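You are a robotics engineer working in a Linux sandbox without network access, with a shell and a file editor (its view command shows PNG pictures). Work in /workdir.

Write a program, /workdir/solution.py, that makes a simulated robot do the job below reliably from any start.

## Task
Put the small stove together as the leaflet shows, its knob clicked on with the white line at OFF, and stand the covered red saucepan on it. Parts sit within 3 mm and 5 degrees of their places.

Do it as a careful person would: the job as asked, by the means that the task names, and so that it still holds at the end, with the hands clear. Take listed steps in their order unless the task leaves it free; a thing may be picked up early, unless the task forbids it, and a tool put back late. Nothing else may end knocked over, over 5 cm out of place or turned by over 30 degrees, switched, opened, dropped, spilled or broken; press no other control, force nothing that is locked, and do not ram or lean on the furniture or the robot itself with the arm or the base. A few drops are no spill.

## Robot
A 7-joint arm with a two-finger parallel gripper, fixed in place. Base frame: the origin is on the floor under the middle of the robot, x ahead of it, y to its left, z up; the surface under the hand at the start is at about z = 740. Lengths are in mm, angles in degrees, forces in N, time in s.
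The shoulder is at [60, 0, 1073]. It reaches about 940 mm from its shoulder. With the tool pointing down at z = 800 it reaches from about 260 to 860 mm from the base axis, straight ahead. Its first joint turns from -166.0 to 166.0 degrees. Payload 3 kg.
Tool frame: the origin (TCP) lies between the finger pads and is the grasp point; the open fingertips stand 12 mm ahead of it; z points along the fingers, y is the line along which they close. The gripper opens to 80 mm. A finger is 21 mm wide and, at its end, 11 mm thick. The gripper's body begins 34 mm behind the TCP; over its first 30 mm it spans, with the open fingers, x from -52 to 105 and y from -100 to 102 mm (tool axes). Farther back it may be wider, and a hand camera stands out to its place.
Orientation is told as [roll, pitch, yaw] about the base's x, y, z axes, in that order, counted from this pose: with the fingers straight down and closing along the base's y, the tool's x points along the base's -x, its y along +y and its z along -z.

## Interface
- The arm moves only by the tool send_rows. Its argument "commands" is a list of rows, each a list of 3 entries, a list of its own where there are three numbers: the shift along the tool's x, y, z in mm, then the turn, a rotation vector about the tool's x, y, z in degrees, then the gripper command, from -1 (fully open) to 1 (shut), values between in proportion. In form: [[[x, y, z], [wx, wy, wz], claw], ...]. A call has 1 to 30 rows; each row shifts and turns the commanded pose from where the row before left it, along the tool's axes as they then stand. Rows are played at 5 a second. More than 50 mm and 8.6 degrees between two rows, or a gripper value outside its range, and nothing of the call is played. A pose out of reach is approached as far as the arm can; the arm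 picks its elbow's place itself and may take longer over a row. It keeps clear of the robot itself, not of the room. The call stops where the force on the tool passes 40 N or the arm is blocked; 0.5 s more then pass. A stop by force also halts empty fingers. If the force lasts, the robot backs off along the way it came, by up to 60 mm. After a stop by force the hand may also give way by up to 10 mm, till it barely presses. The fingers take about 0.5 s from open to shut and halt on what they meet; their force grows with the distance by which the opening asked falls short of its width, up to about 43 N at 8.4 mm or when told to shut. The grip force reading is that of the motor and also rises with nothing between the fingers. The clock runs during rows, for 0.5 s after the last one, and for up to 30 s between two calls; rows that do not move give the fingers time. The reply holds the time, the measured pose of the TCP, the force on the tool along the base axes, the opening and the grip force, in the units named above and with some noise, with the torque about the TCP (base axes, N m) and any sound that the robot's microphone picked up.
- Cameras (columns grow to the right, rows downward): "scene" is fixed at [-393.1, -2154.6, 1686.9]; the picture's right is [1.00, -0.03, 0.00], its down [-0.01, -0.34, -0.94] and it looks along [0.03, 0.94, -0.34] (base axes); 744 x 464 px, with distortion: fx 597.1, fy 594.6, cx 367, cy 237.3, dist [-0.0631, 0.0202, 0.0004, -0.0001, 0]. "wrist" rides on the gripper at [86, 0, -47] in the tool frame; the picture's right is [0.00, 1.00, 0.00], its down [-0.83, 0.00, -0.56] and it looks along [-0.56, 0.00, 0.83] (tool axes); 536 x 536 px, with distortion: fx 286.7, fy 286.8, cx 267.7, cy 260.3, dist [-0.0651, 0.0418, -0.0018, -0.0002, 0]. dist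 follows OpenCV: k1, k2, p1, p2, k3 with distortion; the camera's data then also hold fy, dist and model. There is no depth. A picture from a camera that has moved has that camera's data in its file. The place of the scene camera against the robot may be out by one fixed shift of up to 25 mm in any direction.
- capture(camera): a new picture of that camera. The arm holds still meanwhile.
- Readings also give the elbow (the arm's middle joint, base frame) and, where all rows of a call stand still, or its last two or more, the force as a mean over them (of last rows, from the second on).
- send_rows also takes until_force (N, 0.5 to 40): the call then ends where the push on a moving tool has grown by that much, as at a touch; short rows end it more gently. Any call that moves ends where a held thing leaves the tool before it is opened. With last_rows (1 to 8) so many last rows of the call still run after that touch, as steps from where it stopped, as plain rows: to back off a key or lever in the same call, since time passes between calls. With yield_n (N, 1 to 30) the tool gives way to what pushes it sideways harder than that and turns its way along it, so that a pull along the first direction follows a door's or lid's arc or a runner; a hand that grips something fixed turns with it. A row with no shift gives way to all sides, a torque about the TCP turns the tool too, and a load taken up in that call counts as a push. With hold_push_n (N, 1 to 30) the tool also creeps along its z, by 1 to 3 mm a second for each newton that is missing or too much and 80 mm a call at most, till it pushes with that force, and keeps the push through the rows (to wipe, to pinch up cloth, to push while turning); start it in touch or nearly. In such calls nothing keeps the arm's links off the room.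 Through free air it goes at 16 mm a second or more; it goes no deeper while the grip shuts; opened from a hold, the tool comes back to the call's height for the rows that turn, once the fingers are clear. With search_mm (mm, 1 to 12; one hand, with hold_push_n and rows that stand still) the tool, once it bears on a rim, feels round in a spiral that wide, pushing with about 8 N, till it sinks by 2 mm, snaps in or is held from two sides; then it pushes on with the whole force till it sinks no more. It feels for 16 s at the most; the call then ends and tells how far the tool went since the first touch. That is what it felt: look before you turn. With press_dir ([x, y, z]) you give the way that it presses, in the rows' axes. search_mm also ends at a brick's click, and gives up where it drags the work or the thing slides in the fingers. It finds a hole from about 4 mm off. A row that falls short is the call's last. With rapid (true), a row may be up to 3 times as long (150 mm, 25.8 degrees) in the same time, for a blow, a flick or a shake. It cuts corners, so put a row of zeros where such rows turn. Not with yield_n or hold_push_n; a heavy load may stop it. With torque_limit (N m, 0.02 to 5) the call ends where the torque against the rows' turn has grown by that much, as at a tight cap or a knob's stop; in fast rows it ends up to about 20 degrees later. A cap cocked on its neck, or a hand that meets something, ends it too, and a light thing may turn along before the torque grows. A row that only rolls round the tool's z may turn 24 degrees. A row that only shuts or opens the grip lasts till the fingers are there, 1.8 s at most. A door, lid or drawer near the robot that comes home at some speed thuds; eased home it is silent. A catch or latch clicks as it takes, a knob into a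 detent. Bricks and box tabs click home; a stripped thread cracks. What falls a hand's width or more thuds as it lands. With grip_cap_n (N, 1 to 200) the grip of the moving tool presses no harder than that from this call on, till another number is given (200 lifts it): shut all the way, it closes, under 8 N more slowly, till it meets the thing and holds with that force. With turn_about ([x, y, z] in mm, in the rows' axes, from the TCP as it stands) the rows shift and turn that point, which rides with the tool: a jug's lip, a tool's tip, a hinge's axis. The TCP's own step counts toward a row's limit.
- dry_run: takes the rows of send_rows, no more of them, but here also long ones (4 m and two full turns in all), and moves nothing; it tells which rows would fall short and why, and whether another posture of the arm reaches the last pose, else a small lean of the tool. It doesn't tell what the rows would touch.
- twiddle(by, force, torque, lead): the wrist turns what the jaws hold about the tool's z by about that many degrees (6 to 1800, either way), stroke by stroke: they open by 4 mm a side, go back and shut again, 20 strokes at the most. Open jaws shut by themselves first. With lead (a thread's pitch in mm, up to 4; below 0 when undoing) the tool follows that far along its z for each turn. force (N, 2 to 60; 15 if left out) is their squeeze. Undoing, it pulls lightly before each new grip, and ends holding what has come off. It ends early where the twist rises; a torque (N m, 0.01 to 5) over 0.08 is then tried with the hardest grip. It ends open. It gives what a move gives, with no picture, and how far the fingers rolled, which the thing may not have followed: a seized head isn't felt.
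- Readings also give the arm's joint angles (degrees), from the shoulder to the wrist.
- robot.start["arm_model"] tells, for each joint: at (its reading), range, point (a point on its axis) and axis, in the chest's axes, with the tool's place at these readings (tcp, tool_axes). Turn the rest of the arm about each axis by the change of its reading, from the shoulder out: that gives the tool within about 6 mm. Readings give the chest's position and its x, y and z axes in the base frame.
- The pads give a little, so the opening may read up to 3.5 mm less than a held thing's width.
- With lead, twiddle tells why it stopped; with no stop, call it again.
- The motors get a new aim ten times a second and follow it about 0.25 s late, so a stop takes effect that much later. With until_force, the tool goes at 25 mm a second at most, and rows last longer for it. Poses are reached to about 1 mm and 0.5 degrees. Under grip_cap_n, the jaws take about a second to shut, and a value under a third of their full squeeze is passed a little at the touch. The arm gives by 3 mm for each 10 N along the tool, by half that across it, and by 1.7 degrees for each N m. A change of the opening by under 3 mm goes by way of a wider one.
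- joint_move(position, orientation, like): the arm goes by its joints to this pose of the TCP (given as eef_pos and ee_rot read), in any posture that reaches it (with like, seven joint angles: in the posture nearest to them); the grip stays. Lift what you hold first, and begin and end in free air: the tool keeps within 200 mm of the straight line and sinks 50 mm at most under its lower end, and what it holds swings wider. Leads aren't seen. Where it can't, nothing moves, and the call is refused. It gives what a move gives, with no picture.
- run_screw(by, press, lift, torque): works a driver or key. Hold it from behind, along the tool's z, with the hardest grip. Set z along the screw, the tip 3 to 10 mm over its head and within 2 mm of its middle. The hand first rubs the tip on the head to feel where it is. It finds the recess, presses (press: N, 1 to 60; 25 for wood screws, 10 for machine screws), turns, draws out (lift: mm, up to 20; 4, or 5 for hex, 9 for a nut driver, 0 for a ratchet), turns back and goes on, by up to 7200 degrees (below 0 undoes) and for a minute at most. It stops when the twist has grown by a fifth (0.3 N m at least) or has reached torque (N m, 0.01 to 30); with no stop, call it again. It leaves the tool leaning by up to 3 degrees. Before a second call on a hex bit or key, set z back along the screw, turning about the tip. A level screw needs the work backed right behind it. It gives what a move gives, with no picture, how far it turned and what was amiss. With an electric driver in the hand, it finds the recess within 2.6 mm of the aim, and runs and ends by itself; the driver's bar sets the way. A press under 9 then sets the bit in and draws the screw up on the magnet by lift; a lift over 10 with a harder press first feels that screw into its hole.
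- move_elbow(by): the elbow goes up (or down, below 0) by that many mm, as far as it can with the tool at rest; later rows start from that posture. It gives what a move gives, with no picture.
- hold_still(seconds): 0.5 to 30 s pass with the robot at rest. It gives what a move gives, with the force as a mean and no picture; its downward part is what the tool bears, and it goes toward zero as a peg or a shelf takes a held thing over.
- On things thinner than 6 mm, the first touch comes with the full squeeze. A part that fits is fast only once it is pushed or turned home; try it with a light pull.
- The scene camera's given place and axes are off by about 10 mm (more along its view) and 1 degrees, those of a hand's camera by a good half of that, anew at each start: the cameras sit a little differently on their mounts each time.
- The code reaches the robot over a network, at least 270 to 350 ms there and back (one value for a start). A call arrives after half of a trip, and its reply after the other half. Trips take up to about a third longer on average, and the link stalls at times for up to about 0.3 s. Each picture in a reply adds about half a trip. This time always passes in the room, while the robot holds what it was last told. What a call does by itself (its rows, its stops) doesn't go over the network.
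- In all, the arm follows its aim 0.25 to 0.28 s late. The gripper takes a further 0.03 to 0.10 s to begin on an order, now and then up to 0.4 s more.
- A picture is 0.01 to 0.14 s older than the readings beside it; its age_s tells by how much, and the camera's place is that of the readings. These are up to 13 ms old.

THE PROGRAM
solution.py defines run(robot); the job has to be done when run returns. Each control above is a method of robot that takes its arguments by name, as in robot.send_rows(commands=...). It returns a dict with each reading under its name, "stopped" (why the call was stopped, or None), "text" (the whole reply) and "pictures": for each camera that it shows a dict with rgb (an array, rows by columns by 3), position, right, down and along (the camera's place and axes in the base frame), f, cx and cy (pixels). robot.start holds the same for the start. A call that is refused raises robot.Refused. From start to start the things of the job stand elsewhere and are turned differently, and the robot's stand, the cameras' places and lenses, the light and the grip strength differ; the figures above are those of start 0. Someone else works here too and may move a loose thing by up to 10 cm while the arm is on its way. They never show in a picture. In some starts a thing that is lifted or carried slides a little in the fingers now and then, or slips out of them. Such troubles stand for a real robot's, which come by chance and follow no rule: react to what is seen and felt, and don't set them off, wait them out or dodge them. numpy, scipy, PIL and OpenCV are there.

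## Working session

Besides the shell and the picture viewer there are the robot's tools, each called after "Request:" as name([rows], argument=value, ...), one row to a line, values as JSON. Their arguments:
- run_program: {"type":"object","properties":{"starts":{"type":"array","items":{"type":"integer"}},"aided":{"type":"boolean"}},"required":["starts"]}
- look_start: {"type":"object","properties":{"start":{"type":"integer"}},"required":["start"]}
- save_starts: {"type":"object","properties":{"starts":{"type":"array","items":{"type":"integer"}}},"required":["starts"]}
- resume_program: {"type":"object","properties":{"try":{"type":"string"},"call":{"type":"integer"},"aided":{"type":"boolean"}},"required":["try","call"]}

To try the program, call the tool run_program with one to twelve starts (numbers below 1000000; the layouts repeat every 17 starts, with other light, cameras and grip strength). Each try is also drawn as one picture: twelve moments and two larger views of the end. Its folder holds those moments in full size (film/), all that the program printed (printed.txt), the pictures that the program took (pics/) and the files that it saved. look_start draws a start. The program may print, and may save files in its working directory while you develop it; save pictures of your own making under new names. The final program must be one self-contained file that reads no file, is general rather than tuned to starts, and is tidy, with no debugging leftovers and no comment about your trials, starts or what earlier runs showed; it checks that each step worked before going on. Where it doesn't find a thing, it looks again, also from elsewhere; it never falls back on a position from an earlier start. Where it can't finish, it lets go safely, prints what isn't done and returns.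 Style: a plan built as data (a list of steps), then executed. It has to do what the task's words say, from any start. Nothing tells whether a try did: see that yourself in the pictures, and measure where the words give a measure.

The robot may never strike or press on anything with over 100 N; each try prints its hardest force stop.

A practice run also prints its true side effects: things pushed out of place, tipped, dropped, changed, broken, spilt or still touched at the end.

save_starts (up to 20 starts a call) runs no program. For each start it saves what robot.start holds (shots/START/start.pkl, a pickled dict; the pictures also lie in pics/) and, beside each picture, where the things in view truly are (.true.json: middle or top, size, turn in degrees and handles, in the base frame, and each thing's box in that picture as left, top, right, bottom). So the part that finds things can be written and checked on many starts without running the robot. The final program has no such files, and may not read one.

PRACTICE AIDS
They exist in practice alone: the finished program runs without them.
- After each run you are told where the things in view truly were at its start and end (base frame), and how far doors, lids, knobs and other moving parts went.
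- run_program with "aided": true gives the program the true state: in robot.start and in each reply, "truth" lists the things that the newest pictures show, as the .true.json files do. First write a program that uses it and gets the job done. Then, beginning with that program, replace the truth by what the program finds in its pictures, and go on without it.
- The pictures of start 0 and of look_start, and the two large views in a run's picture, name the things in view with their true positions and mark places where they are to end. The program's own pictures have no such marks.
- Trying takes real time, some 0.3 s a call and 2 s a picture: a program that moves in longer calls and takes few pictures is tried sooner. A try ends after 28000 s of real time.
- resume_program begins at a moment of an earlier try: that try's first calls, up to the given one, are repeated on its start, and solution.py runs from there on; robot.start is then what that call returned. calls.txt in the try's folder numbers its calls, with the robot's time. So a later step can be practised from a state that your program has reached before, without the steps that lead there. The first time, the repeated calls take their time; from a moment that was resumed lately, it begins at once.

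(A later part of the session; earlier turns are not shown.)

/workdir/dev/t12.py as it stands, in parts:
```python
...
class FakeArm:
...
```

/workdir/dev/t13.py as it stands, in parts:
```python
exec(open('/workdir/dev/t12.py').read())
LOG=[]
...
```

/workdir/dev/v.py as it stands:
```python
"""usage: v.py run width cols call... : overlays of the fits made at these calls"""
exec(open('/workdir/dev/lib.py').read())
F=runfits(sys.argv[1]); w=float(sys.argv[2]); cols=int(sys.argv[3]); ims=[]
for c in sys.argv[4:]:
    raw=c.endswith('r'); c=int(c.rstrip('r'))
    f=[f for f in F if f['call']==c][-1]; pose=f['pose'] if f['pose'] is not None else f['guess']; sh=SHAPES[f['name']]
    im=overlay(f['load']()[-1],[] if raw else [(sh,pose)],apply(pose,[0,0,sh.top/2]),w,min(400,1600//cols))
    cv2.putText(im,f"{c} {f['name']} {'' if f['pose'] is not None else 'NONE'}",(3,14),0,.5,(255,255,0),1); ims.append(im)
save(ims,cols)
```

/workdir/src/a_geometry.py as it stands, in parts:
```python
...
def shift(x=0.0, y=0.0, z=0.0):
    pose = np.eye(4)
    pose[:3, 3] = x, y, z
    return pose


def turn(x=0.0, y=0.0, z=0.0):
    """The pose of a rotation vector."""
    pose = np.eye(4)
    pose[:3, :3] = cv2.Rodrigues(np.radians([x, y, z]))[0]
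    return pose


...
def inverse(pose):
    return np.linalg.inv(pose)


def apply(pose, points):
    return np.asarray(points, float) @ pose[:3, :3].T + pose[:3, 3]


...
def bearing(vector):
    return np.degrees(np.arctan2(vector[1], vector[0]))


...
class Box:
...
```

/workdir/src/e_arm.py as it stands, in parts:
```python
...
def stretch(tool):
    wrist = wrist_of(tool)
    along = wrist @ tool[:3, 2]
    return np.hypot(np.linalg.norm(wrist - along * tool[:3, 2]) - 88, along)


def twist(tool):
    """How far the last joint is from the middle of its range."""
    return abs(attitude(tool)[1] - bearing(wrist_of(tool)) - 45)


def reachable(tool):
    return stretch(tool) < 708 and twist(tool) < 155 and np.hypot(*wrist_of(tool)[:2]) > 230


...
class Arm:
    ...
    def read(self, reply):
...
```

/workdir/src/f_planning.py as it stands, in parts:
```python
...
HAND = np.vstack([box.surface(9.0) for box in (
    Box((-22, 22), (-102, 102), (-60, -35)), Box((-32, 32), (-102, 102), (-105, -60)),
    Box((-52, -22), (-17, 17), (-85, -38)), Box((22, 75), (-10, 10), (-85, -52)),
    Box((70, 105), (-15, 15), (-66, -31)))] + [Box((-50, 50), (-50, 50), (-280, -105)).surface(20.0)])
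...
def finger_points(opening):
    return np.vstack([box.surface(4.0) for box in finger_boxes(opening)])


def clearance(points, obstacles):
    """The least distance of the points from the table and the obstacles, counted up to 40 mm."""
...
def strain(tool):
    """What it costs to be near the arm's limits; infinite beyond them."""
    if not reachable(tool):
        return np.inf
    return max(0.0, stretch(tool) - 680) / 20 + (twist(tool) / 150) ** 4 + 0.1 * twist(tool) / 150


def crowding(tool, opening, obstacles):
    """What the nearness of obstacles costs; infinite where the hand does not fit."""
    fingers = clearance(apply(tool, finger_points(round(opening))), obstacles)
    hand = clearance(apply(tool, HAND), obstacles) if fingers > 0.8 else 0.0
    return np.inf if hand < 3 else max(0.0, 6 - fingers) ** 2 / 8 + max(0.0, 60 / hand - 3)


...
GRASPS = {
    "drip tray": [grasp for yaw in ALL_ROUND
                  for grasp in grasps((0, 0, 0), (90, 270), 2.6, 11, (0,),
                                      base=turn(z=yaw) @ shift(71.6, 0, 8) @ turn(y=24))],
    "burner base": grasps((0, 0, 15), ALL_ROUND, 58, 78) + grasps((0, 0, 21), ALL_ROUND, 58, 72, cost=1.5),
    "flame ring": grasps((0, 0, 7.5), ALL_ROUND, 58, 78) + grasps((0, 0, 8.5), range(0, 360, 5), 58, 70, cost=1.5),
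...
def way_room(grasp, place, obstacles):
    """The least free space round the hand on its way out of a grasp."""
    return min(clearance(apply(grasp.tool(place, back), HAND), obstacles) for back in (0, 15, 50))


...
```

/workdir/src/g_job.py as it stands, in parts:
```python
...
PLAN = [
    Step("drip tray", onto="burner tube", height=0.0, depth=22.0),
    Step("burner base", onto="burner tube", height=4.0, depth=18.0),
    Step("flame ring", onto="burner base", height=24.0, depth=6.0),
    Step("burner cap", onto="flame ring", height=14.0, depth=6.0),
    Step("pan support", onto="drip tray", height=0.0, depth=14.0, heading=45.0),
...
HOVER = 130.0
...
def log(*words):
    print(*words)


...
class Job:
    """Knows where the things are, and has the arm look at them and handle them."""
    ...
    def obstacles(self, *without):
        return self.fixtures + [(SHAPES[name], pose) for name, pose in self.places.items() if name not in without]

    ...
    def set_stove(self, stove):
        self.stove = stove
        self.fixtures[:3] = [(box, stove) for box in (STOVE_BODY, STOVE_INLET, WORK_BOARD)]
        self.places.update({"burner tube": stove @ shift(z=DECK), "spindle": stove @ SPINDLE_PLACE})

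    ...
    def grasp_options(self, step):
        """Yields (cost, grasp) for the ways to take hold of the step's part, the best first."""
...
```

Request:
run_program(starts=[7,10,5,8], aided=true)

```text
start 7: the program ran to its end; ended at 970 s after 546 calls; force stops 0; side effects: none; picture: runs/021_start7/film.png
truly, at the start (base frame, mm): small steel stove middle [592.0, -42.0, 794.0], turned -90.0 degrees; drip tray middle [506.0, 196.0, 753.0], turned 90.0 degrees; burner base middle [755.0, -468.0, 758.0], turned -60.0 degrees; brass flame ring middle [671.0, -441.0, 756.0], turned 6.0 degrees; small pan support middle [599.0, 403.0, 777.0], turned 78.0 degrees; red saucepan middle [525.0, -309.0, 787.0], turned -94.0 degrees; red saucepan lid middle [677.0, -254.0, 764.0], turned 90.0 degrees; stove knob middle [624.0, 239.0, 760.0], turned -164.0 degrees; white work board middle [587.0, -32.0, 743.0], turned -90.0 degrees
truly, at the end (base frame, mm): small steel stove middle [591.0, -42.0, 794.0], turned -90.0 degrees; drip tray middle [615.0, -32.0, 828.0], turned 122.0 degrees; burner base middle [617.0, -33.0, 840.0], turned -135.0 degrees; brass flame ring middle [616.0, -33.0, 859.0], turned 51.0 degrees; small pan support middle [615.0, -33.0, 853.0], turned 0.0 degrees; red saucepan middle [636.0, 21.0, 926.0], turned 70.0 degrees; red saucepan lid middle [617.0, -32.0, 967.0], turned 63.0 degrees; stove knob middle [493.0, -114.0, 837.0], turned -90.0 degrees; white work board middle [587.0, -32.0, 743.0], turned -90.0 degrees; leaflet middle [901.0, 12.0, 873.0], turned -86.0 degrees
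#284 TROUBLE the arm was stopped: stopped in row 17: the held thing left the tool; the commanded pose is now the measured one
#412 TROUBLE the lid did not go into its place
The stove is put together and the covered saucepan stands on it.
cpu 152
tray 0.5/0 | base 1.8/0 | ring 1.1/0 | cap 1.1/0 | support 1.1/0/0d | knob 0.5/0/0d | saucepan 1.6/0/0d | lid 1.5/0

start 10: the program ran to its end; ended at 749 s after 394 calls; force stops 0; side effects: none; picture: runs/021_start10/film.png
truly, at the start (base frame, mm): small steel stove middle [409.0, 421.0, 794.0], turned -45.0 degrees; drip tray middle [168.0, 511.0, 753.0], turned 45.0 degrees; burner base middle [741.0, 136.0, 755.0], turned 85.0 degrees; brass flame ring middle [824.0, 252.0, 754.0], turned -91.0 degrees; small pan support middle [223.0, 752.0, 778.0], turned -175.0 degrees; red saucepan middle [538.0, 172.0, 787.0], turned -45.0 degrees; red saucepan lid middle [619.0, 331.0, 764.0], turned 135.0 degrees; stove knob middle [496.0, 568.0, 760.0], turned 22.0 degrees; white work board middle [399.0, 424.0, 743.0], turned -45.0 degrees
truly, at the end (base frame, mm): small steel stove middle [409.0, 421.0, 794.0], turned -45.0 degrees; drip tray middle [420.0, 445.0, 828.0], turned 47.0 degrees; burner base middle [420.0, 446.0, 840.0], turned 130.0 degrees; brass flame ring middle [421.0, 445.0, 859.0], turned 165.0 degrees; small pan support middle [420.0, 445.0, 853.0], turned 135.0 degrees; red saucepan middle [395.0, 497.0, 926.0], turned 115.0 degrees; red saucepan lid middle [419.0, 445.0, 967.0], turned 135.0 degrees; stove knob middle [391.0, 301.0, 837.0], turned -44.0 degrees; white work board middle [399.0, 424.0, 743.0], turned -45.0 degrees
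#99 TROUBLE the fingers did not close on the drip tray
#106 TROUBLE the drip tray is not where it was
The stove is put together and the covered saucepan stands on it.
cpu 194
tray 0.8/0 | base 1.0/0 | ring 1.8/0 | cap 1.8/0 | support 0.8/0/0d | knob 0.9/0/1d | saucepan 1.0/0/0d | lid 0.5/0

start 5: the program ran to its end; ended at 953 s after 471 calls; force stops 0; side effects: none; picture: runs/021_start5/film.png
truly, at the start (base frame, mm): small steel stove middle [418.0, 506.0, 794.0], turned -48.0 degrees; drip tray middle [196.0, 627.0, 753.0], turned 132.0 degrees; burner base middle [684.0, 277.0, 761.0], turned 132.0 degrees; brass flame ring middle [765.0, 319.0, 756.0], turned 6.0 degrees; small pan support middle [256.0, 814.0, 778.0], turned 142.0 degrees; red saucepan middle [533.0, 251.0, 787.0], turned -48.0 degrees; red saucepan lid middle [623.0, 405.0, 764.0], turned 132.0 degrees; white work board middle [408.0, 510.0, 743.0], turned -48.0 degrees
truly, at the end (base frame, mm): small steel stove middle [418.0, 506.0, 794.0], turned -48.0 degrees; drip tray middle [430.0, 531.0, 828.0], turned 144.0 degrees; burner base middle [429.0, 531.0, 840.0], turned 159.0 degrees; brass flame ring middle [430.0, 531.0, 859.0], turned 107.0 degrees; small pan support middle [256.0, 814.0, 778.0], turned 142.0 degrees; red saucepan middle [533.0, 251.0, 787.0], turned -48.0 degrees; red saucepan lid middle [623.0, 405.0, 764.0], turned 132.0 degrees; stove knob middle [445.0, 723.0, 760.0], turned 108.0 degrees; white work board middle [408.0, 510.0, 743.0], turned -48.0 degrees
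#170 TROUBLE the burner cap is not where it was
#197 TROUBLE the burner cap is not where it was
#222 TROUBLE the burner cap is not where it was
#250 TROUBLE the burner cap is not where it was
#275 TROUBLE the burner cap is not where it was
#300 TROUBLE the burner cap is not where it was
#328 TROUBLE the burner cap is not where it was
#353 TROUBLE the burner cap is not where it was
#378 TROUBLE the burner cap is not where it was
#406 TROUBLE the burner cap is not where it was
#431 TROUBLE the burner cap is not where it was
#456 TROUBLE the burner cap is not where it was
Stopped: the burner cap could not be put in its place.
Not in place: burner cap, pan support, knob, saucepan, lid.
cpu 203
tray 1.3/0 | base 1.3/0 | ring 1.3/0 | cap 453.2/-119 TILT22 | support 333.0/-75/10d | knob 340.4/-77/156d | saucepan 244.4/-139/-160d | lid 230.3/-203

start 8: the program ran to its end; ended at 290 s after 131 calls; force stops 0; side effects: none; picture: runs/021_start8/film.png
truly, at the start (base frame, mm): small steel stove middle [369.0, 464.0, 794.0], turned -45.0 degrees; drip tray middle [140.0, 572.0, 753.0], turned 135.0 degrees; burner base middle [704.0, 167.0, 755.0], turned -135.0 degrees; brass flame ring middle [747.0, 344.0, 756.0], turned -71.0 degrees; burner cap middle [-5.0, 588.0, 754.0], turned 4.0 degrees; small pan support middle [80.0, 806.0, 777.0], turned 70.0 degrees; red saucepan middle [498.0, 215.0, 787.0], turned -45.0 degrees; red saucepan lid middle [579.0, 374.0, 764.0], turned 135.0 degrees; stove knob middle [450.0, 629.0, 760.0], turned -121.0 degrees; white work board middle [358.0, 467.0, 743.0], turned -45.0 degrees
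truly, at the end (base frame, mm): small steel stove middle [369.0, 464.0, 794.0], turned -45.0 degrees; drip tray middle [186.0, 649.0, 753.0], turned 135.0 degrees; burner base middle [704.0, 167.0, 755.0], turned -135.0 degrees; brass flame ring middle [747.0, 344.0, 756.0], turned -71.0 degrees; burner cap middle [-5.0, 588.0, 754.0], turned 4.0 degrees; small pan support middle [80.0, 806.0, 777.0], turned 70.0 degrees; red saucepan middle [498.0, 215.0, 787.0], turned -45.0 degrees; red saucepan lid middle [579.0, 374.0, 764.0], turned 135.0 degrees; stove knob middle [279.0, 417.0, 835.0], turned -46.0 degrees; white work board middle [358.0, 467.0, 743.0], turned -45.0 degrees
#97 TROUBLE the drip tray is not where it was
#109 TROUBLE the hand cannot get at the drip tray
#111 TROUBLE the hand cannot get at the drip tray
#113 TROUBLE the hand cannot get at the drip tray
#115 TROUBLE the hand cannot get at the drip tray
#117 TROUBLE the hand cannot get at the drip tray
#119 TROUBLE the hand cannot get at the drip tray
#121 TROUBLE the hand cannot get at the drip tray
#123 TROUBLE the hand cannot get at the drip tray
#125 TROUBLE the hand cannot get at the drip tray
#127 TROUBLE the hand cannot get at the drip tray
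#129 TROUBLE the hand cannot get at the drip tray
Stopped: the drip tray could not be put in its place.
Not in place: drip tray, burner base, flame ring, burner cap, pan support, knob, saucepan, lid.
cpu 143
tray 251.3/-75 | base 456.9/-85 | ring 395.1/-103 TILT16 | cap 397.0/-117 | support 436.4/-76/25d TILT3 | knob 102.4/-2/-1d | saucepan 245.0/-139/-160d | lid 230.2/-203
```

```bash
cd /workdir; cat > dev/l.sh <<'E'
#!/bin/bash
# usage: l.sh run from to [pattern to drop]
grep -v -E "settle|moved|inspect${4:+|$4}" /workdir/runs/$1*/log.txt | awk -F'[# ]' -v a=$2 -v b=$3 '$2>=a && $2<=b' | sed 's/ c0.00//g; s/-0\.0\b/0/g; s/\b0\.0\b/0/g; s/  */ /g' | cut -c1-${W:-120}
E
chmod +x dev/l.sh; dev/l.sh 021_start5 160 200; echo; dev/l.sh 021_start8 92 113; echo; dev/l.sh 021_start10 94 106; python3 dev/v.py 021_start5 70 5 170r 170 197r 197 222r
```

```text
#160 measure flame ring 2 [s0.63 n569] (0.3 0.7 -1.1|-0.1 0 0) 0
#160 seated (0.7 1.0 0.2|0 0 60.3)
#160 STEP burner cap 1
#162 grasp burner cap 4.61 (31.1 753.1 763.0|-7.5 -4.1 120.9) 32.4 True
#164 measure burner cap 1 [s0.76 n58] (-0.4 0.7 -0.1|0.1 0.9 0) 23.7
#166 measure burner cap 2 [s0.71 n150] (-0.3 0.7 -0.8|0.7 0.6 0) 22.8
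#169 at grasp None (0.5 0.7 0.4|0.2 -0.1 -0.1)
#170 measure burner cap 3 [s0.55 n132] (0.2 -0.4 0.9|0 0.6 0) 22.4
#170 TROUBLE the burner cap is not where it was
#183 STEP burner cap 2
#193 found burner cap [s0.68 c0.99 n92] (-147.1 430.1 -2.8|8.5 1.1 -41.8)
#195 grasp burner cap 1.81 (34.6 749.0 762.4|8.6 -5.3 119.7) 32.4 True
#197 measure burner cap 1 [s0.43 n55] (0.9 0.1 -0.1|0 0.3 0) 8.5
#197 TROUBLE the burner cap is not where it was

#93 grasp drip tray 3.79 (69.4 546.5 765.4|-15.6 -23.1 108.1) 2.6 True
#95 measure drip tray 1 [s0.67 n399] (0.2 -0.2 -0.3|-0.3 -0.3 0) 0
#97 measure drip tray 2 [s0.34 n786] (0 0 -0.1|0 0 -0.1) 0
#97 TROUBLE the drip tray is not where it was
#98 STEP drip tray 2
#108 found drip tray [s0.71 c1.00 n1055] (-21.9 250.2 -0.3|0.1 -0.2 -45.1)
#109 TROUBLE the hand cannot get at the drip tray
#110 STEP drip tray 3
#111 TROUBLE the hand cannot get at the drip tray
#112 STEP drip tray 4
#113 TROUBLE the hand cannot get at the drip tray

#94 measure drip tray 2 [s0.68 n788] (0 0 0.1|0 0 0) 0
#97 at grasp None (0.5 -0.2 0.6|0 -0.1 0.1)
#98 measure drip tray 3 [s0.52 n1080] (0 0 0|0 0 0) 0
#99 gripped 0.1 [0.2 -0.7 0.5] (-0.1 0.2 -0.1|0 -0.1 0)
#99 TROUBLE the fingers did not close on the drip tray
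#102 STEP drip tray 2
#104 grasp drip tray 4.64 (129.4 445.6 764.8|-8.4 -31.3 147.2) 2.6 True
#106 measure drip tray 1 [s0.04 n397] (-0.9 -1.7 -0.2|0 0 0) 0
#106 TROUBLE the drip tray is not where it was
```

View /workdir/pics/a.png

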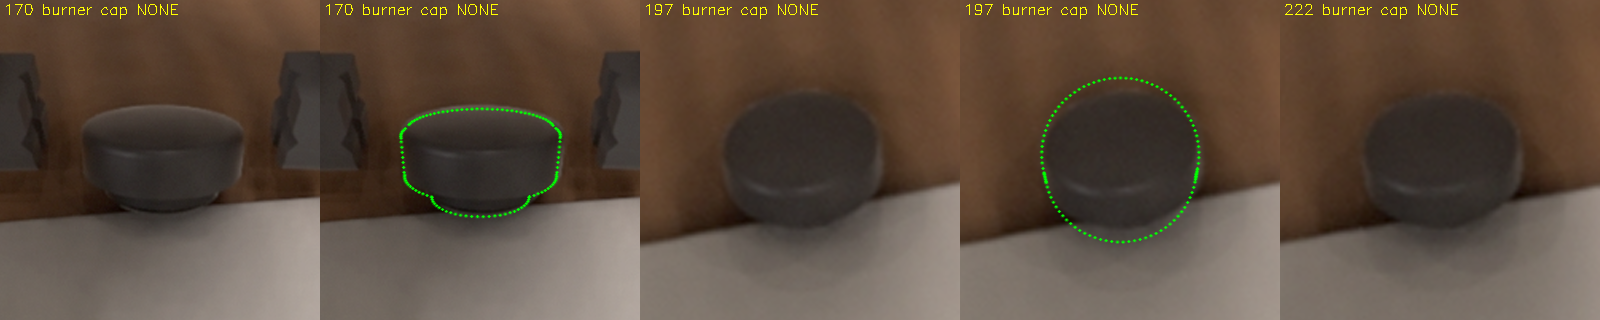

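```bash
cd /workdir; grep -E "found|stove" runs/021_start8/log.txt | cut -c1-110; cat > dev/t16.py <<'E'
exec(open('/workdir/dev/t12.py').read())
import re
def logjob(run,upto=10**9):
    L=open(glob.glob(f'/workdir/runs/{run}*/log.txt')[0]).read().split('\n')
    P=lambda l:(lambda v:shift(*v[:3])@turn(*v[3:]))([float(x) for x in re.findall(r'\(([^()]*\|[^()]*)\)',l)[-1].replace('|',' ').split()])
    stove=P([l for l in L if ' stove (' in l][0])
    j=Job.__new__(Job); j.arm=FakeArm(); j.fixtures=[]; j.places={}; j.held=None; j.failed_grasps=[]; j.set_stove(stove); j.fixtures+=[(Box((0,150),(-260,260),(-60,300)),stove@shift(230)@turn(y=29))]
    for l in L:
        m=re.match(r'#(\d+) found (.*) \[',l)
        if m and int(m[1])<=upto: j.places[m[2]]=stove@P(l)
    return j
if len(sys.argv)==1:
  j=logjob('021_start8'); name='drip tray'; place=j.places[name]; others=j.obstacles(name); names=['body','inlet','board','leaf']+[n for n in j.places if n!=name]
  for g in GRASPS[name][::3]:
    tool=g.tool(place); c=[clearance(apply(tool,HAND),[o]) for o in others]
    if min(c)>-25 and stretch(tool)<730: print(round(bearing(apply(inverse(j.stove),tool[:3,3])-apply(inverse(j.stove),place[:3,3]))),round(tool[2,0],1),'st',round(stretch(tool)),'tw',round(twist(tool)),round(min(c)),names[np.argmin(c)],round(way_room(g,place,others)))
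E
python3 dev/t16.py
```

```text
#35 found saucepan [s0.79 c0.98 n1113] (-109.3 -219.7 0.4|0.4 -0.2 -90.0)
#35 found lid [s0.86 c0.92 n474] (60.5 -221.7 -0.7|0.4 -0.2 -45.0)
#35 found pan support [s0.66 c0.83 n1873] (12.5 434.4 -1.0|-3.2 -0.9 -19.4)
#35 found drip tray [s0.77 c1.00 n1350] (-110.2 228.1 0.2|0.4 0.2 -45.0)
#35 found burner base [s0.76 c1.00 n534] (2.1 -456.3 -6.1|-0.1 -0.1 -45.0)
#35 found flame ring [s0.62 c0.96 n420] (155.6 -361.6 -0.3|-6.4 15.0 -44.7)
#35 found knob [s0.67 c0.97 n243] (149.1 49.6 -0.1|0.8 0.4 -75.9)
#35 found burner cap [s0.83 c0.99 n103] (-201.7 342.6 -0.4|-3.0 0.5 -45.0)
#62 stove (380.0 488.9 746.0|0.0 0.0 45.1)
#108 found drip tray [s0.71 c1.00 n1055] (-21.9 250.2 -0.3|0.1 -0.2 -45.1)
-45 -0.0 st 632 tw 21 -21 body -21
-35 0.0 st 657 tw 168 1 body 1
-15 -0.0 st 699 tw 5 -2 body -2
-5 0.0 st 716 tw 167 11 board 11
75 0.0 st 713 tw 78 -2 pan support -2
85 -0.0 st 695 tw 93 -2 pan support -2
105 0.0 st 652 tw 104 -2 pan support -2
115 -0.0 st 627 tw 67 -1 pan support -1
135 0.0 st 574 tw 132 -2 pan support -2
145 -0.0 st 548 tw 38 1 burner cap 1
165 0.0 st 501 tw 164 8 burner cap 8
175 -0.0 st 482 tw 5 8 board 8
-165 -0.0 st 457 tw 160 8 board 8
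-155 0.0 st 450 tw 33 -11 body -12
-135 -0.0 st 451 tw 120 -24 body -24
```

```bash
cd /workdir; cat > dev/t17.py <<'E'
exec(open('/workdir/dev/t16.py').read())
j=logjob('021_start8'); name='drip tray'; place=j.places[name]; others=j.obstacles(name); names=['body','inlet','board','leaf']+[n for n in j.places if n!=name]
print([(round(c,1)) for c,g in j.grasp_options(PLAN[0])])
for g in GRASPS[name]:
    tool=g.tool(place); c=[clearance(apply(tool,HAND),[o]) for o in others]
    if min(c)>3: print(round(bearing(apply(inverse(j.stove),tool[:3,3])-apply(inverse(j.stove),place[:3,3]))),'st',round(stretch(tool)),'tw',round(twist(tool)),round(min(c)),names[np.argmin(c)],strain(tool),crowding(tool,g.opening,others),clearance(apply(tool,finger_points(11)),others),reachable(g.tool(place,HOVER)))
E
python3 dev/t17.py x; dev/l.sh 021_start8 62 92 measure; grep -c . runs/021_start8/log.txt; tail -3 runs/021_start8/calls.txt
```

```text
[]
-25 st 679 tw 177 10 board inf 5.98463356281378 1.2573548892512463 False
-15 st 699 tw 175 10 board inf 5.909556149713467 1.2871805217822612 False
-5 st 716 tw 13 11 board inf 5.350386842746736 1.307941109132912 False
-5 st 716 tw 167 11 board inf 5.350386842746736 1.307941109132912 False
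5 st 729 tw 22 11 board inf 5.301270425459801 1.3177725340409552 False
5 st 729 tw 158 11 board inf 5.301270425459801 1.3177725340409552 False
15 st 739 tw 30 10 board inf 5.865182862001898 1.3049586921733862 False
15 st 739 tw 150 10 board inf 5.865182862001898 1.3049586921733862 False
25 st 745 tw 38 10 board inf 5.9211870279068615 1.2825396244144258 False
25 st 745 tw 142 9 pan support inf 6.337155042969976 1.2825396244144258 False
35 st 746 tw 46 10 board inf 6.000231789524004 1.251196522793066 False
125 st 601 tw 58 9 board 0.0603554168060373 inf 0.7853847767798925 True
135 st 574 tw 48 9 board 0.04251871333541153 inf 0.7429172446653638 True
165 st 501 tw 164 8 burner cap inf inf 0.6643412895593883 False
165 st 501 tw 16 8 burner cap 0.010977112438537896 inf 0.6643412895593883 True
175 st 482 tw 175 8 board inf inf 0.6570803332316473 False
175 st 482 tw 5 8 board 0.00307945939677188 inf 0.6570803332316473 True
-175 st 467 tw 172 8 board inf inf 0.6586662897857423 False
-175 st 467 tw 8 8 board 0.005045861260701396 inf 0.6586662897857423 True
-165 st 457 tw 160 8 board inf inf 0.657633589272109 False
-155 st 450 tw 147 8 board 1.0147430485668554 inf 0.6666643085561645 True
#62 sharpen [s0.84 n218] (0 -0.3 0.3|0 0 0)
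#62 stove (380.0 488.9 746.0|0 0 45.1)
#64 grasp knob 23.53 (449.9 624.1 778.9|-2.0 17.3 33.1) 31 False
#71 at grasp None (0.9 0.6 1.1|-0.2 -0.1 0.1)
#75 gripped 30.6 [0.1 -0.9 0.3] (0.1 0.1 0|0 0 0)
#84 down stopped in row 24: [0 0.6 0.4] (-0.1 0 0.5|0.2 0.1 0.2)
#91 STEP drip tray 1
54
129 285.9 s send_rows
130 287.1 s send_rows
131 289.4 s send_rows
```

```bash
cd /workdir; W=100 dev/l.sh 021_start7 60 600 'measure|gripped|at grasp|target' ; dev/l.sh 021_start7 398 412; grep -h unwound runs/021*/log.txt; grep -h -E "seated|press|down" runs/021_start10/log.txt | cut -c1-100
```

```text
#60 recal [-0.4 0.3 -0.6 0 0.1 0 0.4 -0.2 -0.1] [0.3 0 -0.1 0.1 0.1 -0.1 -0.1 0.1 -0.1 0.1 0 0.1 0 -
#66 sharpen [s0.78 n204] (0 -0.2 -0.2|0 0 0)
#66 stove (615.9 -31.7 746.0|0 0 0.1)
#66 STEP drip tray 1
#68 grasp drip tray 4.03 (447.0 245.4 765.0|-22.0 -10.3 49.3) 2.6 True
#92 down stopped in row 25: [-0.2 -1.1 0.5] (-0.2 0 0.2|-0.1 -0.1 0)
#99 seated (-0.7 0.3 -0.2|0 0 30.0)
#99 STEP burner base 1
#101 grasp burner base 3.27 (753.6 -470.1 771.0|-28.3 5.2 126.3) 58 True
#125 down stopped in row 20: [-1.1 -0.3 0] (0 0.7 3.1|-0.4 -0.1 0)
#132 seated (0.6 0.3 0.3|0 0 -75.0)
#132 STEP flame ring 1
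#134 grasp flame ring 0.33 (670.2 -440.5 764.3|-0.4 0.9 10.0) 58 True
#159 down stopped in row 14: [0.3 0 0.3] (0.5 -0.8 0.5|-0.1 -0.1 -0.2)
#166 seated (1.6 -0.3 -0.3|0 0 44.8)
#166 STEP burner cap 1
#168 grasp burner cap 0.72 (413.3 402.1 761.1|-15.0 15.1 79.2) 32.4 True
#193 down stopped in row 11: [-0.1 -0.9 0.5] (-1.2 -0.8 0.2|-0.1 0.3 -0.2)
#200 seated (-0.4 1.3 -0.1|0 0 -90.2)
#200 STEP burner cap 2
#202 grasp burner cap 2.6 (615.4 -30.6 882.3|0 0 -40.1) 32.4 True
#225 down stopped in row 13: [-0.1 0.1 0.1] (-0.4 -1.2 0|-0.2 0.1 -0.2)
#232 seated (-0.1 -1.1 0|0 0 -15.2)
#232 STEP pan support 1
#234 grasp pan support 0.04 (623.4 367.1 809.5|-2.1 3.5 123.5) 4.4 True
#257 down stopped in row 20: [-0.5 -0.6 -1.3] (0.2 -1.0 0|0.1 -0.1 -0.1)
#264 seated (-1.0 0.7 -0.4|0 0 -89.8)
#264 STEP knob 1
#266 grasp knob 1.42 (622.8 239.1 773.5|-4.3 -9.7 -70.5) 11 True
#295 STEP knob 2
#305 found knob [s0.74 c0.98 n101] (-22.9 140.7 -1.3|0.4 -0.2 -48.0)
#307 grasp knob 11.93 (592.7 108.9 763.9|-30.5 28.9 88.3) 31.6 True
#331 down stopped in row 18: [-0.5 0.1 -1.7] (-0.1 0 0.5|-0.1 0.3 0.1)
#338 seated (0.1 0.3 -0.3|0 0 0.6)
#348 STEP saucepan 1
#350 grasp saucepan 1.29 (521.6 -348.2 811.1|0.3 0 -93.9) 18 True
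#378 down stopped in row 11: [0.3 0.2 -2.5] (0.2 0.6 0.7|0 0.1 0)
#385 seated (0 1.4 0.2|0 0 0.3)
#385 STEP lid 1
#387 grasp lid 0.03 (676.2 -253.6 780.1|0.4 0 60.0) 25.2 True
#412 down stopped in row 7: [-0.1 0.4 1.1] (-0.5 0.3 7.5|-0.4 0 -0.2)
#412 TROUBLE the lid did not go into its place
#414 STEP lid 2
#425 down stopped in row 13: [0.7 -0.5 0.1] (-0.6 -0.1 0.9|0 -0.1 -0.1)
#432 seated (-3.5 4.8 0.5|0 0 -15.1)
#442 STEP saucepan 2
#444 grasp lid 0 (612.0 -27.1 983.1|0 -0.1 45.0) 25.2 True
#464 down stopped in row 23: [-0.3 0.6 0.8] (-0.6 -0.1 -0.8|0.1 0.1 0)
#471 STEP saucepan 3
#473 grasp saucepan 1.03 (646.1 64.1 950.8|-0.2 0.2 69.5) 18 True
#496 down stopped in row 11: [0.3 -0.4 -2.2] (-0.7 -0.5 1.7|0 0.1 -0.1)
#503 seated (-0.3 0.2 0.3|0 0 0)
#503 STEP lid 3
#505 grasp lid 0 (506.0 -300.9 780.7|0 0 10.1) 25.2 True
#528 down stopped in row 13: [0.1 -0.4 -0.9] (0.2 0 0.9|0.1 0.1 -0.2)
#535 seated (0.7 0.6 0.5|0 0 -30.2)
#398 measure lid 3 [s0.69 n572] (0.1 -0.1 0.3|0 0 0) 0
#399 gripped 24.7 [0.1 0.1 3.4] (0.4 1.4 -0.1|-0.2 0.5 0)
#402 measure lid 1 [s0.61 n151] (1.5 -0.1 0|1.1 -0.6 0) 1.2
#406 measure lid 1 [s0.63 n144] (0.1 0.2 -0.1|-0.4 0.1 0) 0.3
#409 measure lid 1 [s0.61 n152] (-0.1 -0.2 0|-0.2 -0.1 0) 0
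#409 target saucepan [s0.39 n399] (1.2 2.6 -0.1|-0.1 0.4 -0.9)
#411 measure lid 1 [s0.65 n153] (-0.2 -0.1 0|-0.3 -0.2 0) 0.6
#412 down stopped in row 7: [-0.1 0.4 1.1] (-0.5 0.3 7.5|-0.4 0 -0.2)
#412 TROUBLE the lid did not go into its place
#228   unwound [38.5, -18.8, 7.4, 131.2, 2.5, 67.5, -1.9]
#306   unwound [38.2, -19.2, 7.5, 131.6, 2.8, 67.3, -2.6]
#384   unwound [38.5, -19.0, 7.6, 131.7, 2.3, 66.7, -1.8]
#462   unwound [38.2, -19.0, 8.0, 131.3, 2.1, 67.7, -1.6]
#34   unwound [-12.5, -19.4, 8.4, 131.7, 2.7, 67.4, -2.6]
#81   down stopped in row 25: [-0.4 -0.3 0.0] (-0.3 -0.1 0.3|-0.1 0.1 0.2)
#142   down stopped in row 27: [0.8 0.3 1.5] (-0.2 -0.8 -0.6|-0.0 0.1 -0.2)
#149   seated (-0.3 -0.5 -0.5|-0.0 0.0 -45.2)
#173   down stopped in row 23: [-0.3 0.1 -0.3] (0.4 0.1 0.1|-0.1 0.1 0.0)
#180   seated (0.6 -0.1 -0.1|-0.0 -0.0 0.0)
#204   down stopped in row 13: [-0.2 -0.1 -0.5] (0.3 0.3 -0.5|0.1 -0.1 0.1)
#211   seated (0.5 -0.9 -0.1|-0.0 0.0 -149.9)
#236   down stopped in row 13: [-0.6 0.5 0.4] (-0.4 -0.0 0.2|-0.2 -0.3 0.1)
#243   seated (0.3 -0.5 -0.3|0.0 -0.0 -89.9)
#267   down stopped in row 22: [0.0 -0.2 -2.0] (-0.3 -0.2 0.2|0.1 -0.0 -0.2)
#274   seated (-0.5 0.1 -0.5|0.0 -0.0 -90.1)
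#301   down stopped in row 17: [1.5 0.1 -0.9] (-0.5 0.1 0.8|-0.4 0.1 0.4)
#308   seated (-0.2 0.1 1.0|0.0 0.0 1.2)
#343   down stopped in row 10: [0.0 -0.6 -1.2] (-0.0 -0.3 1.4|-0.1 0.2 -0.0)
#350   seated (0.1 0.4 0.4|-0.0 -0.0 0.2)
#376   down stopped in row 13: [-0.4 0.1 0.0] (-0.3 -0.9 0.7|0.2 0.0 0.1)
#383   seated (-0.5 0.2 0.2|0.0 0.0 -44.9)
```

```bash
cd /workdir && wc -l src/* && cat src/a_geometry.py src/b_parts.py
```

```text
  210 src/a_geometry.py
   82 src/b_parts.py
  278 src/c_vision.py
  177 src/d_search.py
  162 src/e_arm.py
  127 src/f_planning.py
  564 src/g_job.py
   13 src/z_run.py
 1613 total
"""Assembles the tea burner of the leaflet and stands the covered saucepan on it.

Lengths are in mm, angles in degrees, forces in N.  A pose is a 4 x 4 matrix.
The frame of a part has its origin under its middle and z along its axis.
"""
from collections import Counter
from contextlib import suppress
from copy import copy
from dataclasses import dataclass, replace
from functools import cache
from heapq import heappop, heappush
from itertools import chain, combinations, islice, product, takewhile

import cv2
import numpy as np
from scipy.optimize import differential_evolution, least_squares
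from scipy.spatial.transform import Rotation

TABLE = 740.0
BOARD = TABLE + 6.0
UP = np.array([0.0, 0.0, 1.0])


class Trouble(Exception):
    """A step did not work out."""


class OutOfReach(Trouble):
    """The hand did not get to a pose, though nothing stopped it."""


# ---------------------------------------------------------------- poses

def shift(x=0.0, y=0.0, z=0.0):
    pose = np.eye(4)
    pose[:3, 3] = x, y, z
    return pose


def turn(x=0.0, y=0.0, z=0.0):
    """The pose of a rotation vector."""
    pose = np.eye(4)
    pose[:3, :3] = cv2.Rodrigues(np.radians([x, y, z]))[0]
    return pose


def rotation_vector(pose):
    return Rotation.from_matrix(pose[:3, :3]).as_rotvec(degrees=True)


def inverse(pose):
    return np.linalg.inv(pose)


def apply(pose, points):
    return np.asarray(points, float) @ pose[:3, :3].T + pose[:3, 3]


def unit(vectors):
    return vectors / (np.linalg.norm(vectors, axis=-1, keepdims=True) + 1e-12)


def wrap(angle, period=360.0):
    return (angle + period / 2) % period - period / 2


def bearing(vector):
    return np.degrees(np.arctan2(vector[1], vector[0]))


def heading(pose):
    return bearing(pose[:3, 0])


def lean(pose):
    return np.degrees(np.arccos(np.clip(pose[2, 2], -1, 1)))


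def upright(pose):
    return shift(*pose[:3, 3]) @ turn(z=heading(pose))


def apart(a, b):
    return np.linalg.norm(a[:3, 3] - b[:3, 3])


def angle_between(a, b):
    return np.linalg.norm(rotation_vector(inverse(a) @ b))


def around(count):
    """Unit vectors, evenly spread round the z axis."""
    angles = np.arange(count) * 2 * np.pi / count
    return np.c_[np.cos(angles), np.sin(angles), np.zeros(count)]


# ---------------------------------------------------------------- shapes

class Box:
    def __init__(self, x, y, z, yaw=0.0):
        self.frame = turn(z=yaw)
        self.low, self.high = np.array([x, y, z], float).T

    def corners(self):
        return apply(self.frame, list(product(*zip(self.low, self.high))))

    def edges(self):
        corners = self.corners()
        return [(corners[i], corners[j]) for i, j in combinations(range(8), 2) if i ^ j in (1, 2, 4)]

    def distance(self, points):
        excess = self.excess(points)
        return np.linalg.norm(np.maximum(excess, 0), axis=0) + np.minimum(excess.max(0), 0)

    def excess(self, points):
        """How far the points lie beyond the box, one row for each of its axes."""
        local = self.frame[:3, :3].T @ points.reshape(-1, 3).T
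        return np.maximum(self.low[:, None] - local, local - self.high[:, None]).reshape(3, *points.shape[:-1])

    def hides(self, points, eye):
        """Which of the points the box hides from the eye."""
        start, way = self.frame[:3, :3].T @ points.T, self.frame[:3, :3].T @ (eye - points).T + 1e-9
        a, b = (self.low[:, None] + 1 - start) / way, (self.high[:, None] - 1 - start) / way
        return np.minimum(a, b).max(0).clip(0) < np.maximum(a, b).min(0).clip(None, 1)

    def surface(self, step):
        ticks = [np.linspace(a, b, int((b - a) / step) + 2) for a, b in zip(self.low, self.high)]
        grid = np.array(list(product(*ticks)))
        return apply(self.frame, grid[((grid == self.low) | (grid == self.high)).any(1)])


class Shape:
    """A turned profile of (radius, height) corners and boxes, with the edges that show in a picture.

    circles are (radius, height), walls pairs of those, lines pairs of points, rods pairs of (point, radius).
    It looks the same after a turn by its period (0 if it is round).  A rounded shape shows its silhouette only.
    """
    CELL = 0.25
    MARGIN = 40.0

    def __init__(self, profile, circles=(), walls=(), boxes=(), lines=(), rods=(), period=0.0, rounded=False):
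        self.profile = np.array(profile, float)
        self.circles, self.walls, self.boxes, self.lines, self.rods = circles, walls, boxes, lines, rods
        self.period, self.rounded = period, rounded
        self.radius, self.height = self.profile.max(0)
        corners = np.vstack([[self.radius, 0, self.height]] + [box.corners() for box in boxes])
        self.span = np.hypot(corners[:, 0], corners[:, 1]).max()
        self.top = corners[:, 2].max()
        size = np.array([self.height + 2 * self.MARGIN, self.radius + self.MARGIN]) / self.CELL
        section = np.zeros(size.astype(int), np.uint8)
        cv2.fillPoly(section, [np.round((self.profile + [0, self.MARGIN]) / self.CELL * 16).astype(np.int32)], 1, shift=4)
        outside, inside = (cv2.distanceTransform(mask, cv2.DIST_L2, 5) for mask in (1 - section, section))
        self.gaps = (outside - inside) * self.CELL

    def profile_distance(self, points):
        rows, columns = self.gaps.shape
        column = np.hypot(points[..., 0], points[..., 1]) / self.CELL + 0.5
        row = (points[..., 2] + self.MARGIN) / self.CELL + 0.5
        return self.gaps[row.clip(0, rows - 1).astype(int), column.clip(0, columns - 1).astype(int)]

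    def distance(self, points):
        return np.min([self.profile_distance(points)] + [box.distance(points) for box in self.boxes], axis=0)

    def contains(self, points):
        inside = self.profile_distance(points) < -0.4
        for box in self.boxes:
            inside |= box.excess(points).max(0) < -0.3
        return inside

    def surface(self, step):
        rims = [around(int(6.3 * radius / step) + 4) * radius + UP * height for radius, height in self.profile]
        return np.vstack(rims + [box.surface(step) for box in self.boxes])

    def hides(self, points, eye):
        """Which of the points the shape hides from the eye (all in the shape's frame)."""
        sight = unit(eye - points)
        middle, size = UP * self.top / 2, np.hypot(self.span, self.top / 2)
        nearest = np.maximum(((middle - points) * sight).sum(1), 0)[:, None]
        hidden = np.linalg.norm(points + nearest * sight - middle, axis=1) < size
        if hidden.any():
            first = np.maximum(nearest - size, 1.2)
            depths = (first + (nearest + size - first) * np.linspace(0, 1, 70) ** 1.3)[hidden]
            hidden[hidden] = self.contains(points[hidden, None] + depths[..., None] * sight[hidden, None]).any(1)
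        return hidden

    def outline(self, eye, step):
        """Points on the edges seen from the eye, and the directions of the edges there."""
        points, ways, lines = [], [], list(self.lines)
        for radius, height in self.circles:
            rim = around(int(np.clip(6.3 * radius / step, 16, 120)))
            points.append(rim * radius + UP * height)
            ways.append(np.cross(UP, rim))
        for (r0, z0), (r1, z1) in self.walls:
            cosine = (r0 + (r1 - r0) / (z1 - z0) * (eye[2] - z0)) / max(np.hypot(*eye[:2]), 1e-6)
            if abs(cosine) < 0.9:
                for side in (1, -1):
                    out = turn(z=bearing(eye) + side * np.degrees(np.arccos(cosine)))[:3, 0]
                    lines.append((out * r0 + UP * z0, out * r1 + UP * z1))
        for (start, r0), (end, r1) in self.rods:
            out = unit(np.cross(np.subtract(end, start), eye - start))
            lines += [(start + side * r0 * out, end + side * r1 * out) for side in (1, -1)]
        for start, end in np.array(lines, float):
            count = int(np.clip(np.linalg.norm(end - start) / step, 2, 40))
            points.append(start + (np.arange(count)[:, None] + 1) / (count + 1) * (end - start))
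            ways.append(np.tile(unit(end - start), (count, 1)))
        points, ways = np.vstack(points), np.vstack(ways)
        seen = ~self.hides(points, eye)
        if self.rounded:
            seen &= ~self.hides(points, 2 * points - eye)
        return points[seen], ways[seen]


# ---------------------------------------------------------------- the things of the job

def turned(profile, edges, walls, **more):
    """A shape whose visible circles and walls are given by the numbers of its profile's corners."""
    return Shape(profile, [profile[i] for i in edges], [(profile[i], profile[i + 1]) for i in walls], **more)


def edges_of(boxes, shortest, above=0.0):
    return [(a, b) for box in boxes for a, b in box.edges()
            if np.linalg.norm(b - a) > shortest and max(a[2], b[2]) > above]


# The stove's frame lies on the board under the burner tube, x to the stove's back.
DECK = 75.0
SPINDLE_PLACE = shift(-123.0, -82.0, DECK)
STOVE_BODY = Box((-155, 105), (-120, 120), (0, DECK))
STOVE_INLET = Box((58, 72), (-141, -120), (35, 55))
WORK_BOARD = Box((-215, 155), (-420, 420), (-6, 0))

TUBE = turned([(0, 0), (13.8, 0), (13.8, 19.5), (11.8, 22), (9.4, 22), (9.4, 14), (0, 14)], (1, 2, 3, 4), (1,))
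SPINDLE = turned([(0, 0), (11.8, 0), (11.8, 2.2), (2.8, 2.2), (2.8, 13.5), (0, 14)], (1, 2, 3), (3,))
TRAY = turned([(15, 0), (70, 0), (76, 14), (73.4, 14), (67.7, 3), (15, 3)], (2, 3, 4, 5), ())
BASE = turned([(14.8, 0), (21, 0), (21, 20), (29, 20), (29, 30), (25.3, 30), (24.6, 23), (7.8, 23), (7.8, 19),
               (14.8, 19)], (1, 3, 4, 5, 6, 7), (1, 3))
RING = turned([(13, 0), (23.5, 0), (23.5, 6), (29, 6), (29, 16.2), (22.8, 20.1), (13, 19.2)], (3, 4, 5, 6), (3,))
CAP = turned([(0, 0), (10.7, 0), (10.7, 5.4), (16.2, 5.4), (16.2, 13.9), (14.8, 15.2), (0, 16)], (1, 3, 4, 5), (1, 3),
             rounded=True)

SUPPORT_BARS = [Box(x, (-2.2, 2.2), z, yaw) for yaw in (0, 90, 180, 270)
                for x, z in (((32.4, 86.4), (54.8, 64)), ((79.4, 86.4), (12, 54.8)))]
SUPPORT = turned([(77.9, 0), (84.9, 0), (84.9, 12), (77.9, 12)], (0, 1, 2, 3), (), period=90,
                 boxes=SUPPORT_BARS, lines=edges_of(SUPPORT_BARS, 6))

KNOB_RIDGE = Box((-14.4, 14.4), (-4.9, 4.9), (14, 28))
KNOB_LINE = Box((0.3, 14.6), (-1.45, 1.45), (28.3, 28.4))
KNOB = turned([(0, 0), (15.8, 0.6), (15.8, 14.3), (0, 14.3)], (1, 2), (1,), period=360, boxes=[KNOB_RIDGE],
              lines=edges_of([KNOB_RIDGE], 2, above=20) + edges_of([KNOB_LINE], 2, above=28.35))

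PAN = turned([(0, 0), (52, 0), (56.2, 5), (62, 69.5), (59.8, 69.5), (53.7, 3.5), (0, 3.5)], (3, 4, 5), (2,), period=360,
             boxes=[Box((62, 177), (-5, 5), (63, 69))], rods=[(((82, 0, 61), 8.0), ((170, 0, 71.5), 9.6))])
LID = turned([(0, 0), (57, 0), (57, 7), (64, 7), (64, 9), (35, 17), (6, 20), (6, 25), (12.6, 25), (12.6, 35.3),
              (11, 36.6), (0, 37)], (4, 8, 9), (8,))


def patch(radii, height):
    return np.vstack([around(16) * radius + UP * height for radius in radii])


def strip(start, end):
    return np.linspace(start, end, 12)


@dataclass(eq=False)
class Part:
    """A loose part: the circles (radii, height) by which it is found, the colours of spots on it, how steeply it may
    lie, and the share of its edges that a close picture has to bear out."""
    name: str
    shape: Shape
    rims: tuple
    colours: tuple
    steepest: float = 18.0
    least_score: float = 0.4


PARTS = {part.name: part for part in (
    Part("drip tray", TRAY, ((76, 73.4), 14), (("pale", patch((25, 45, 60), 3)),), 6.0),
    Part("burner base", BASE, ((29, 25.3, 7.8), 29), (("pale", patch((12, 17, 27), 28)),)),
    Part("flame ring", RING, ((29, 13), 17), (("brass", patch((16, 21, 26), 19)),)),
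    Part("burner cap", CAP, ((16.3,), 14), (("black", patch((4, 8, 13), 15.5)),), 24.0, 0.56),
    Part("pan support", SUPPORT, ((77.9, 84.9), 9),
         (("black", patch((80.5, 82.5), 12)),
          ("black", np.vstack([apply(turn(z=yaw), strip((36, 0, 64), (84, 0, 64))) for yaw in (0, 90, 180, 270)]))), 6.0),
    Part("knob", KNOB, ((15.8,), 11),
         (("black", patch((10, 13), 14)), ("pale", strip((3, 0, 28.4), (12, 0, 28.4))),
          ("black", strip((-12, 0, 28.3), (-3, 0, 28.3))))),
    Part("saucepan", PAN, ((62, 59.8), 69.5),
         (("pale", patch((15, 30, 45), 69.5)), ("black", strip((90, 0, 62), (170, 0, 72)))), 4.0),
    Part("lid", LID, ((64,), 9), (("red", patch((25, 40, 55), 15)), ("black", patch((4, 8), 37))), 6.0),
)}
SHAPES = {"burner tube": TUBE, "spindle": SPINDLE, **{name: part.shape for name, part in PARTS.items()}}
```

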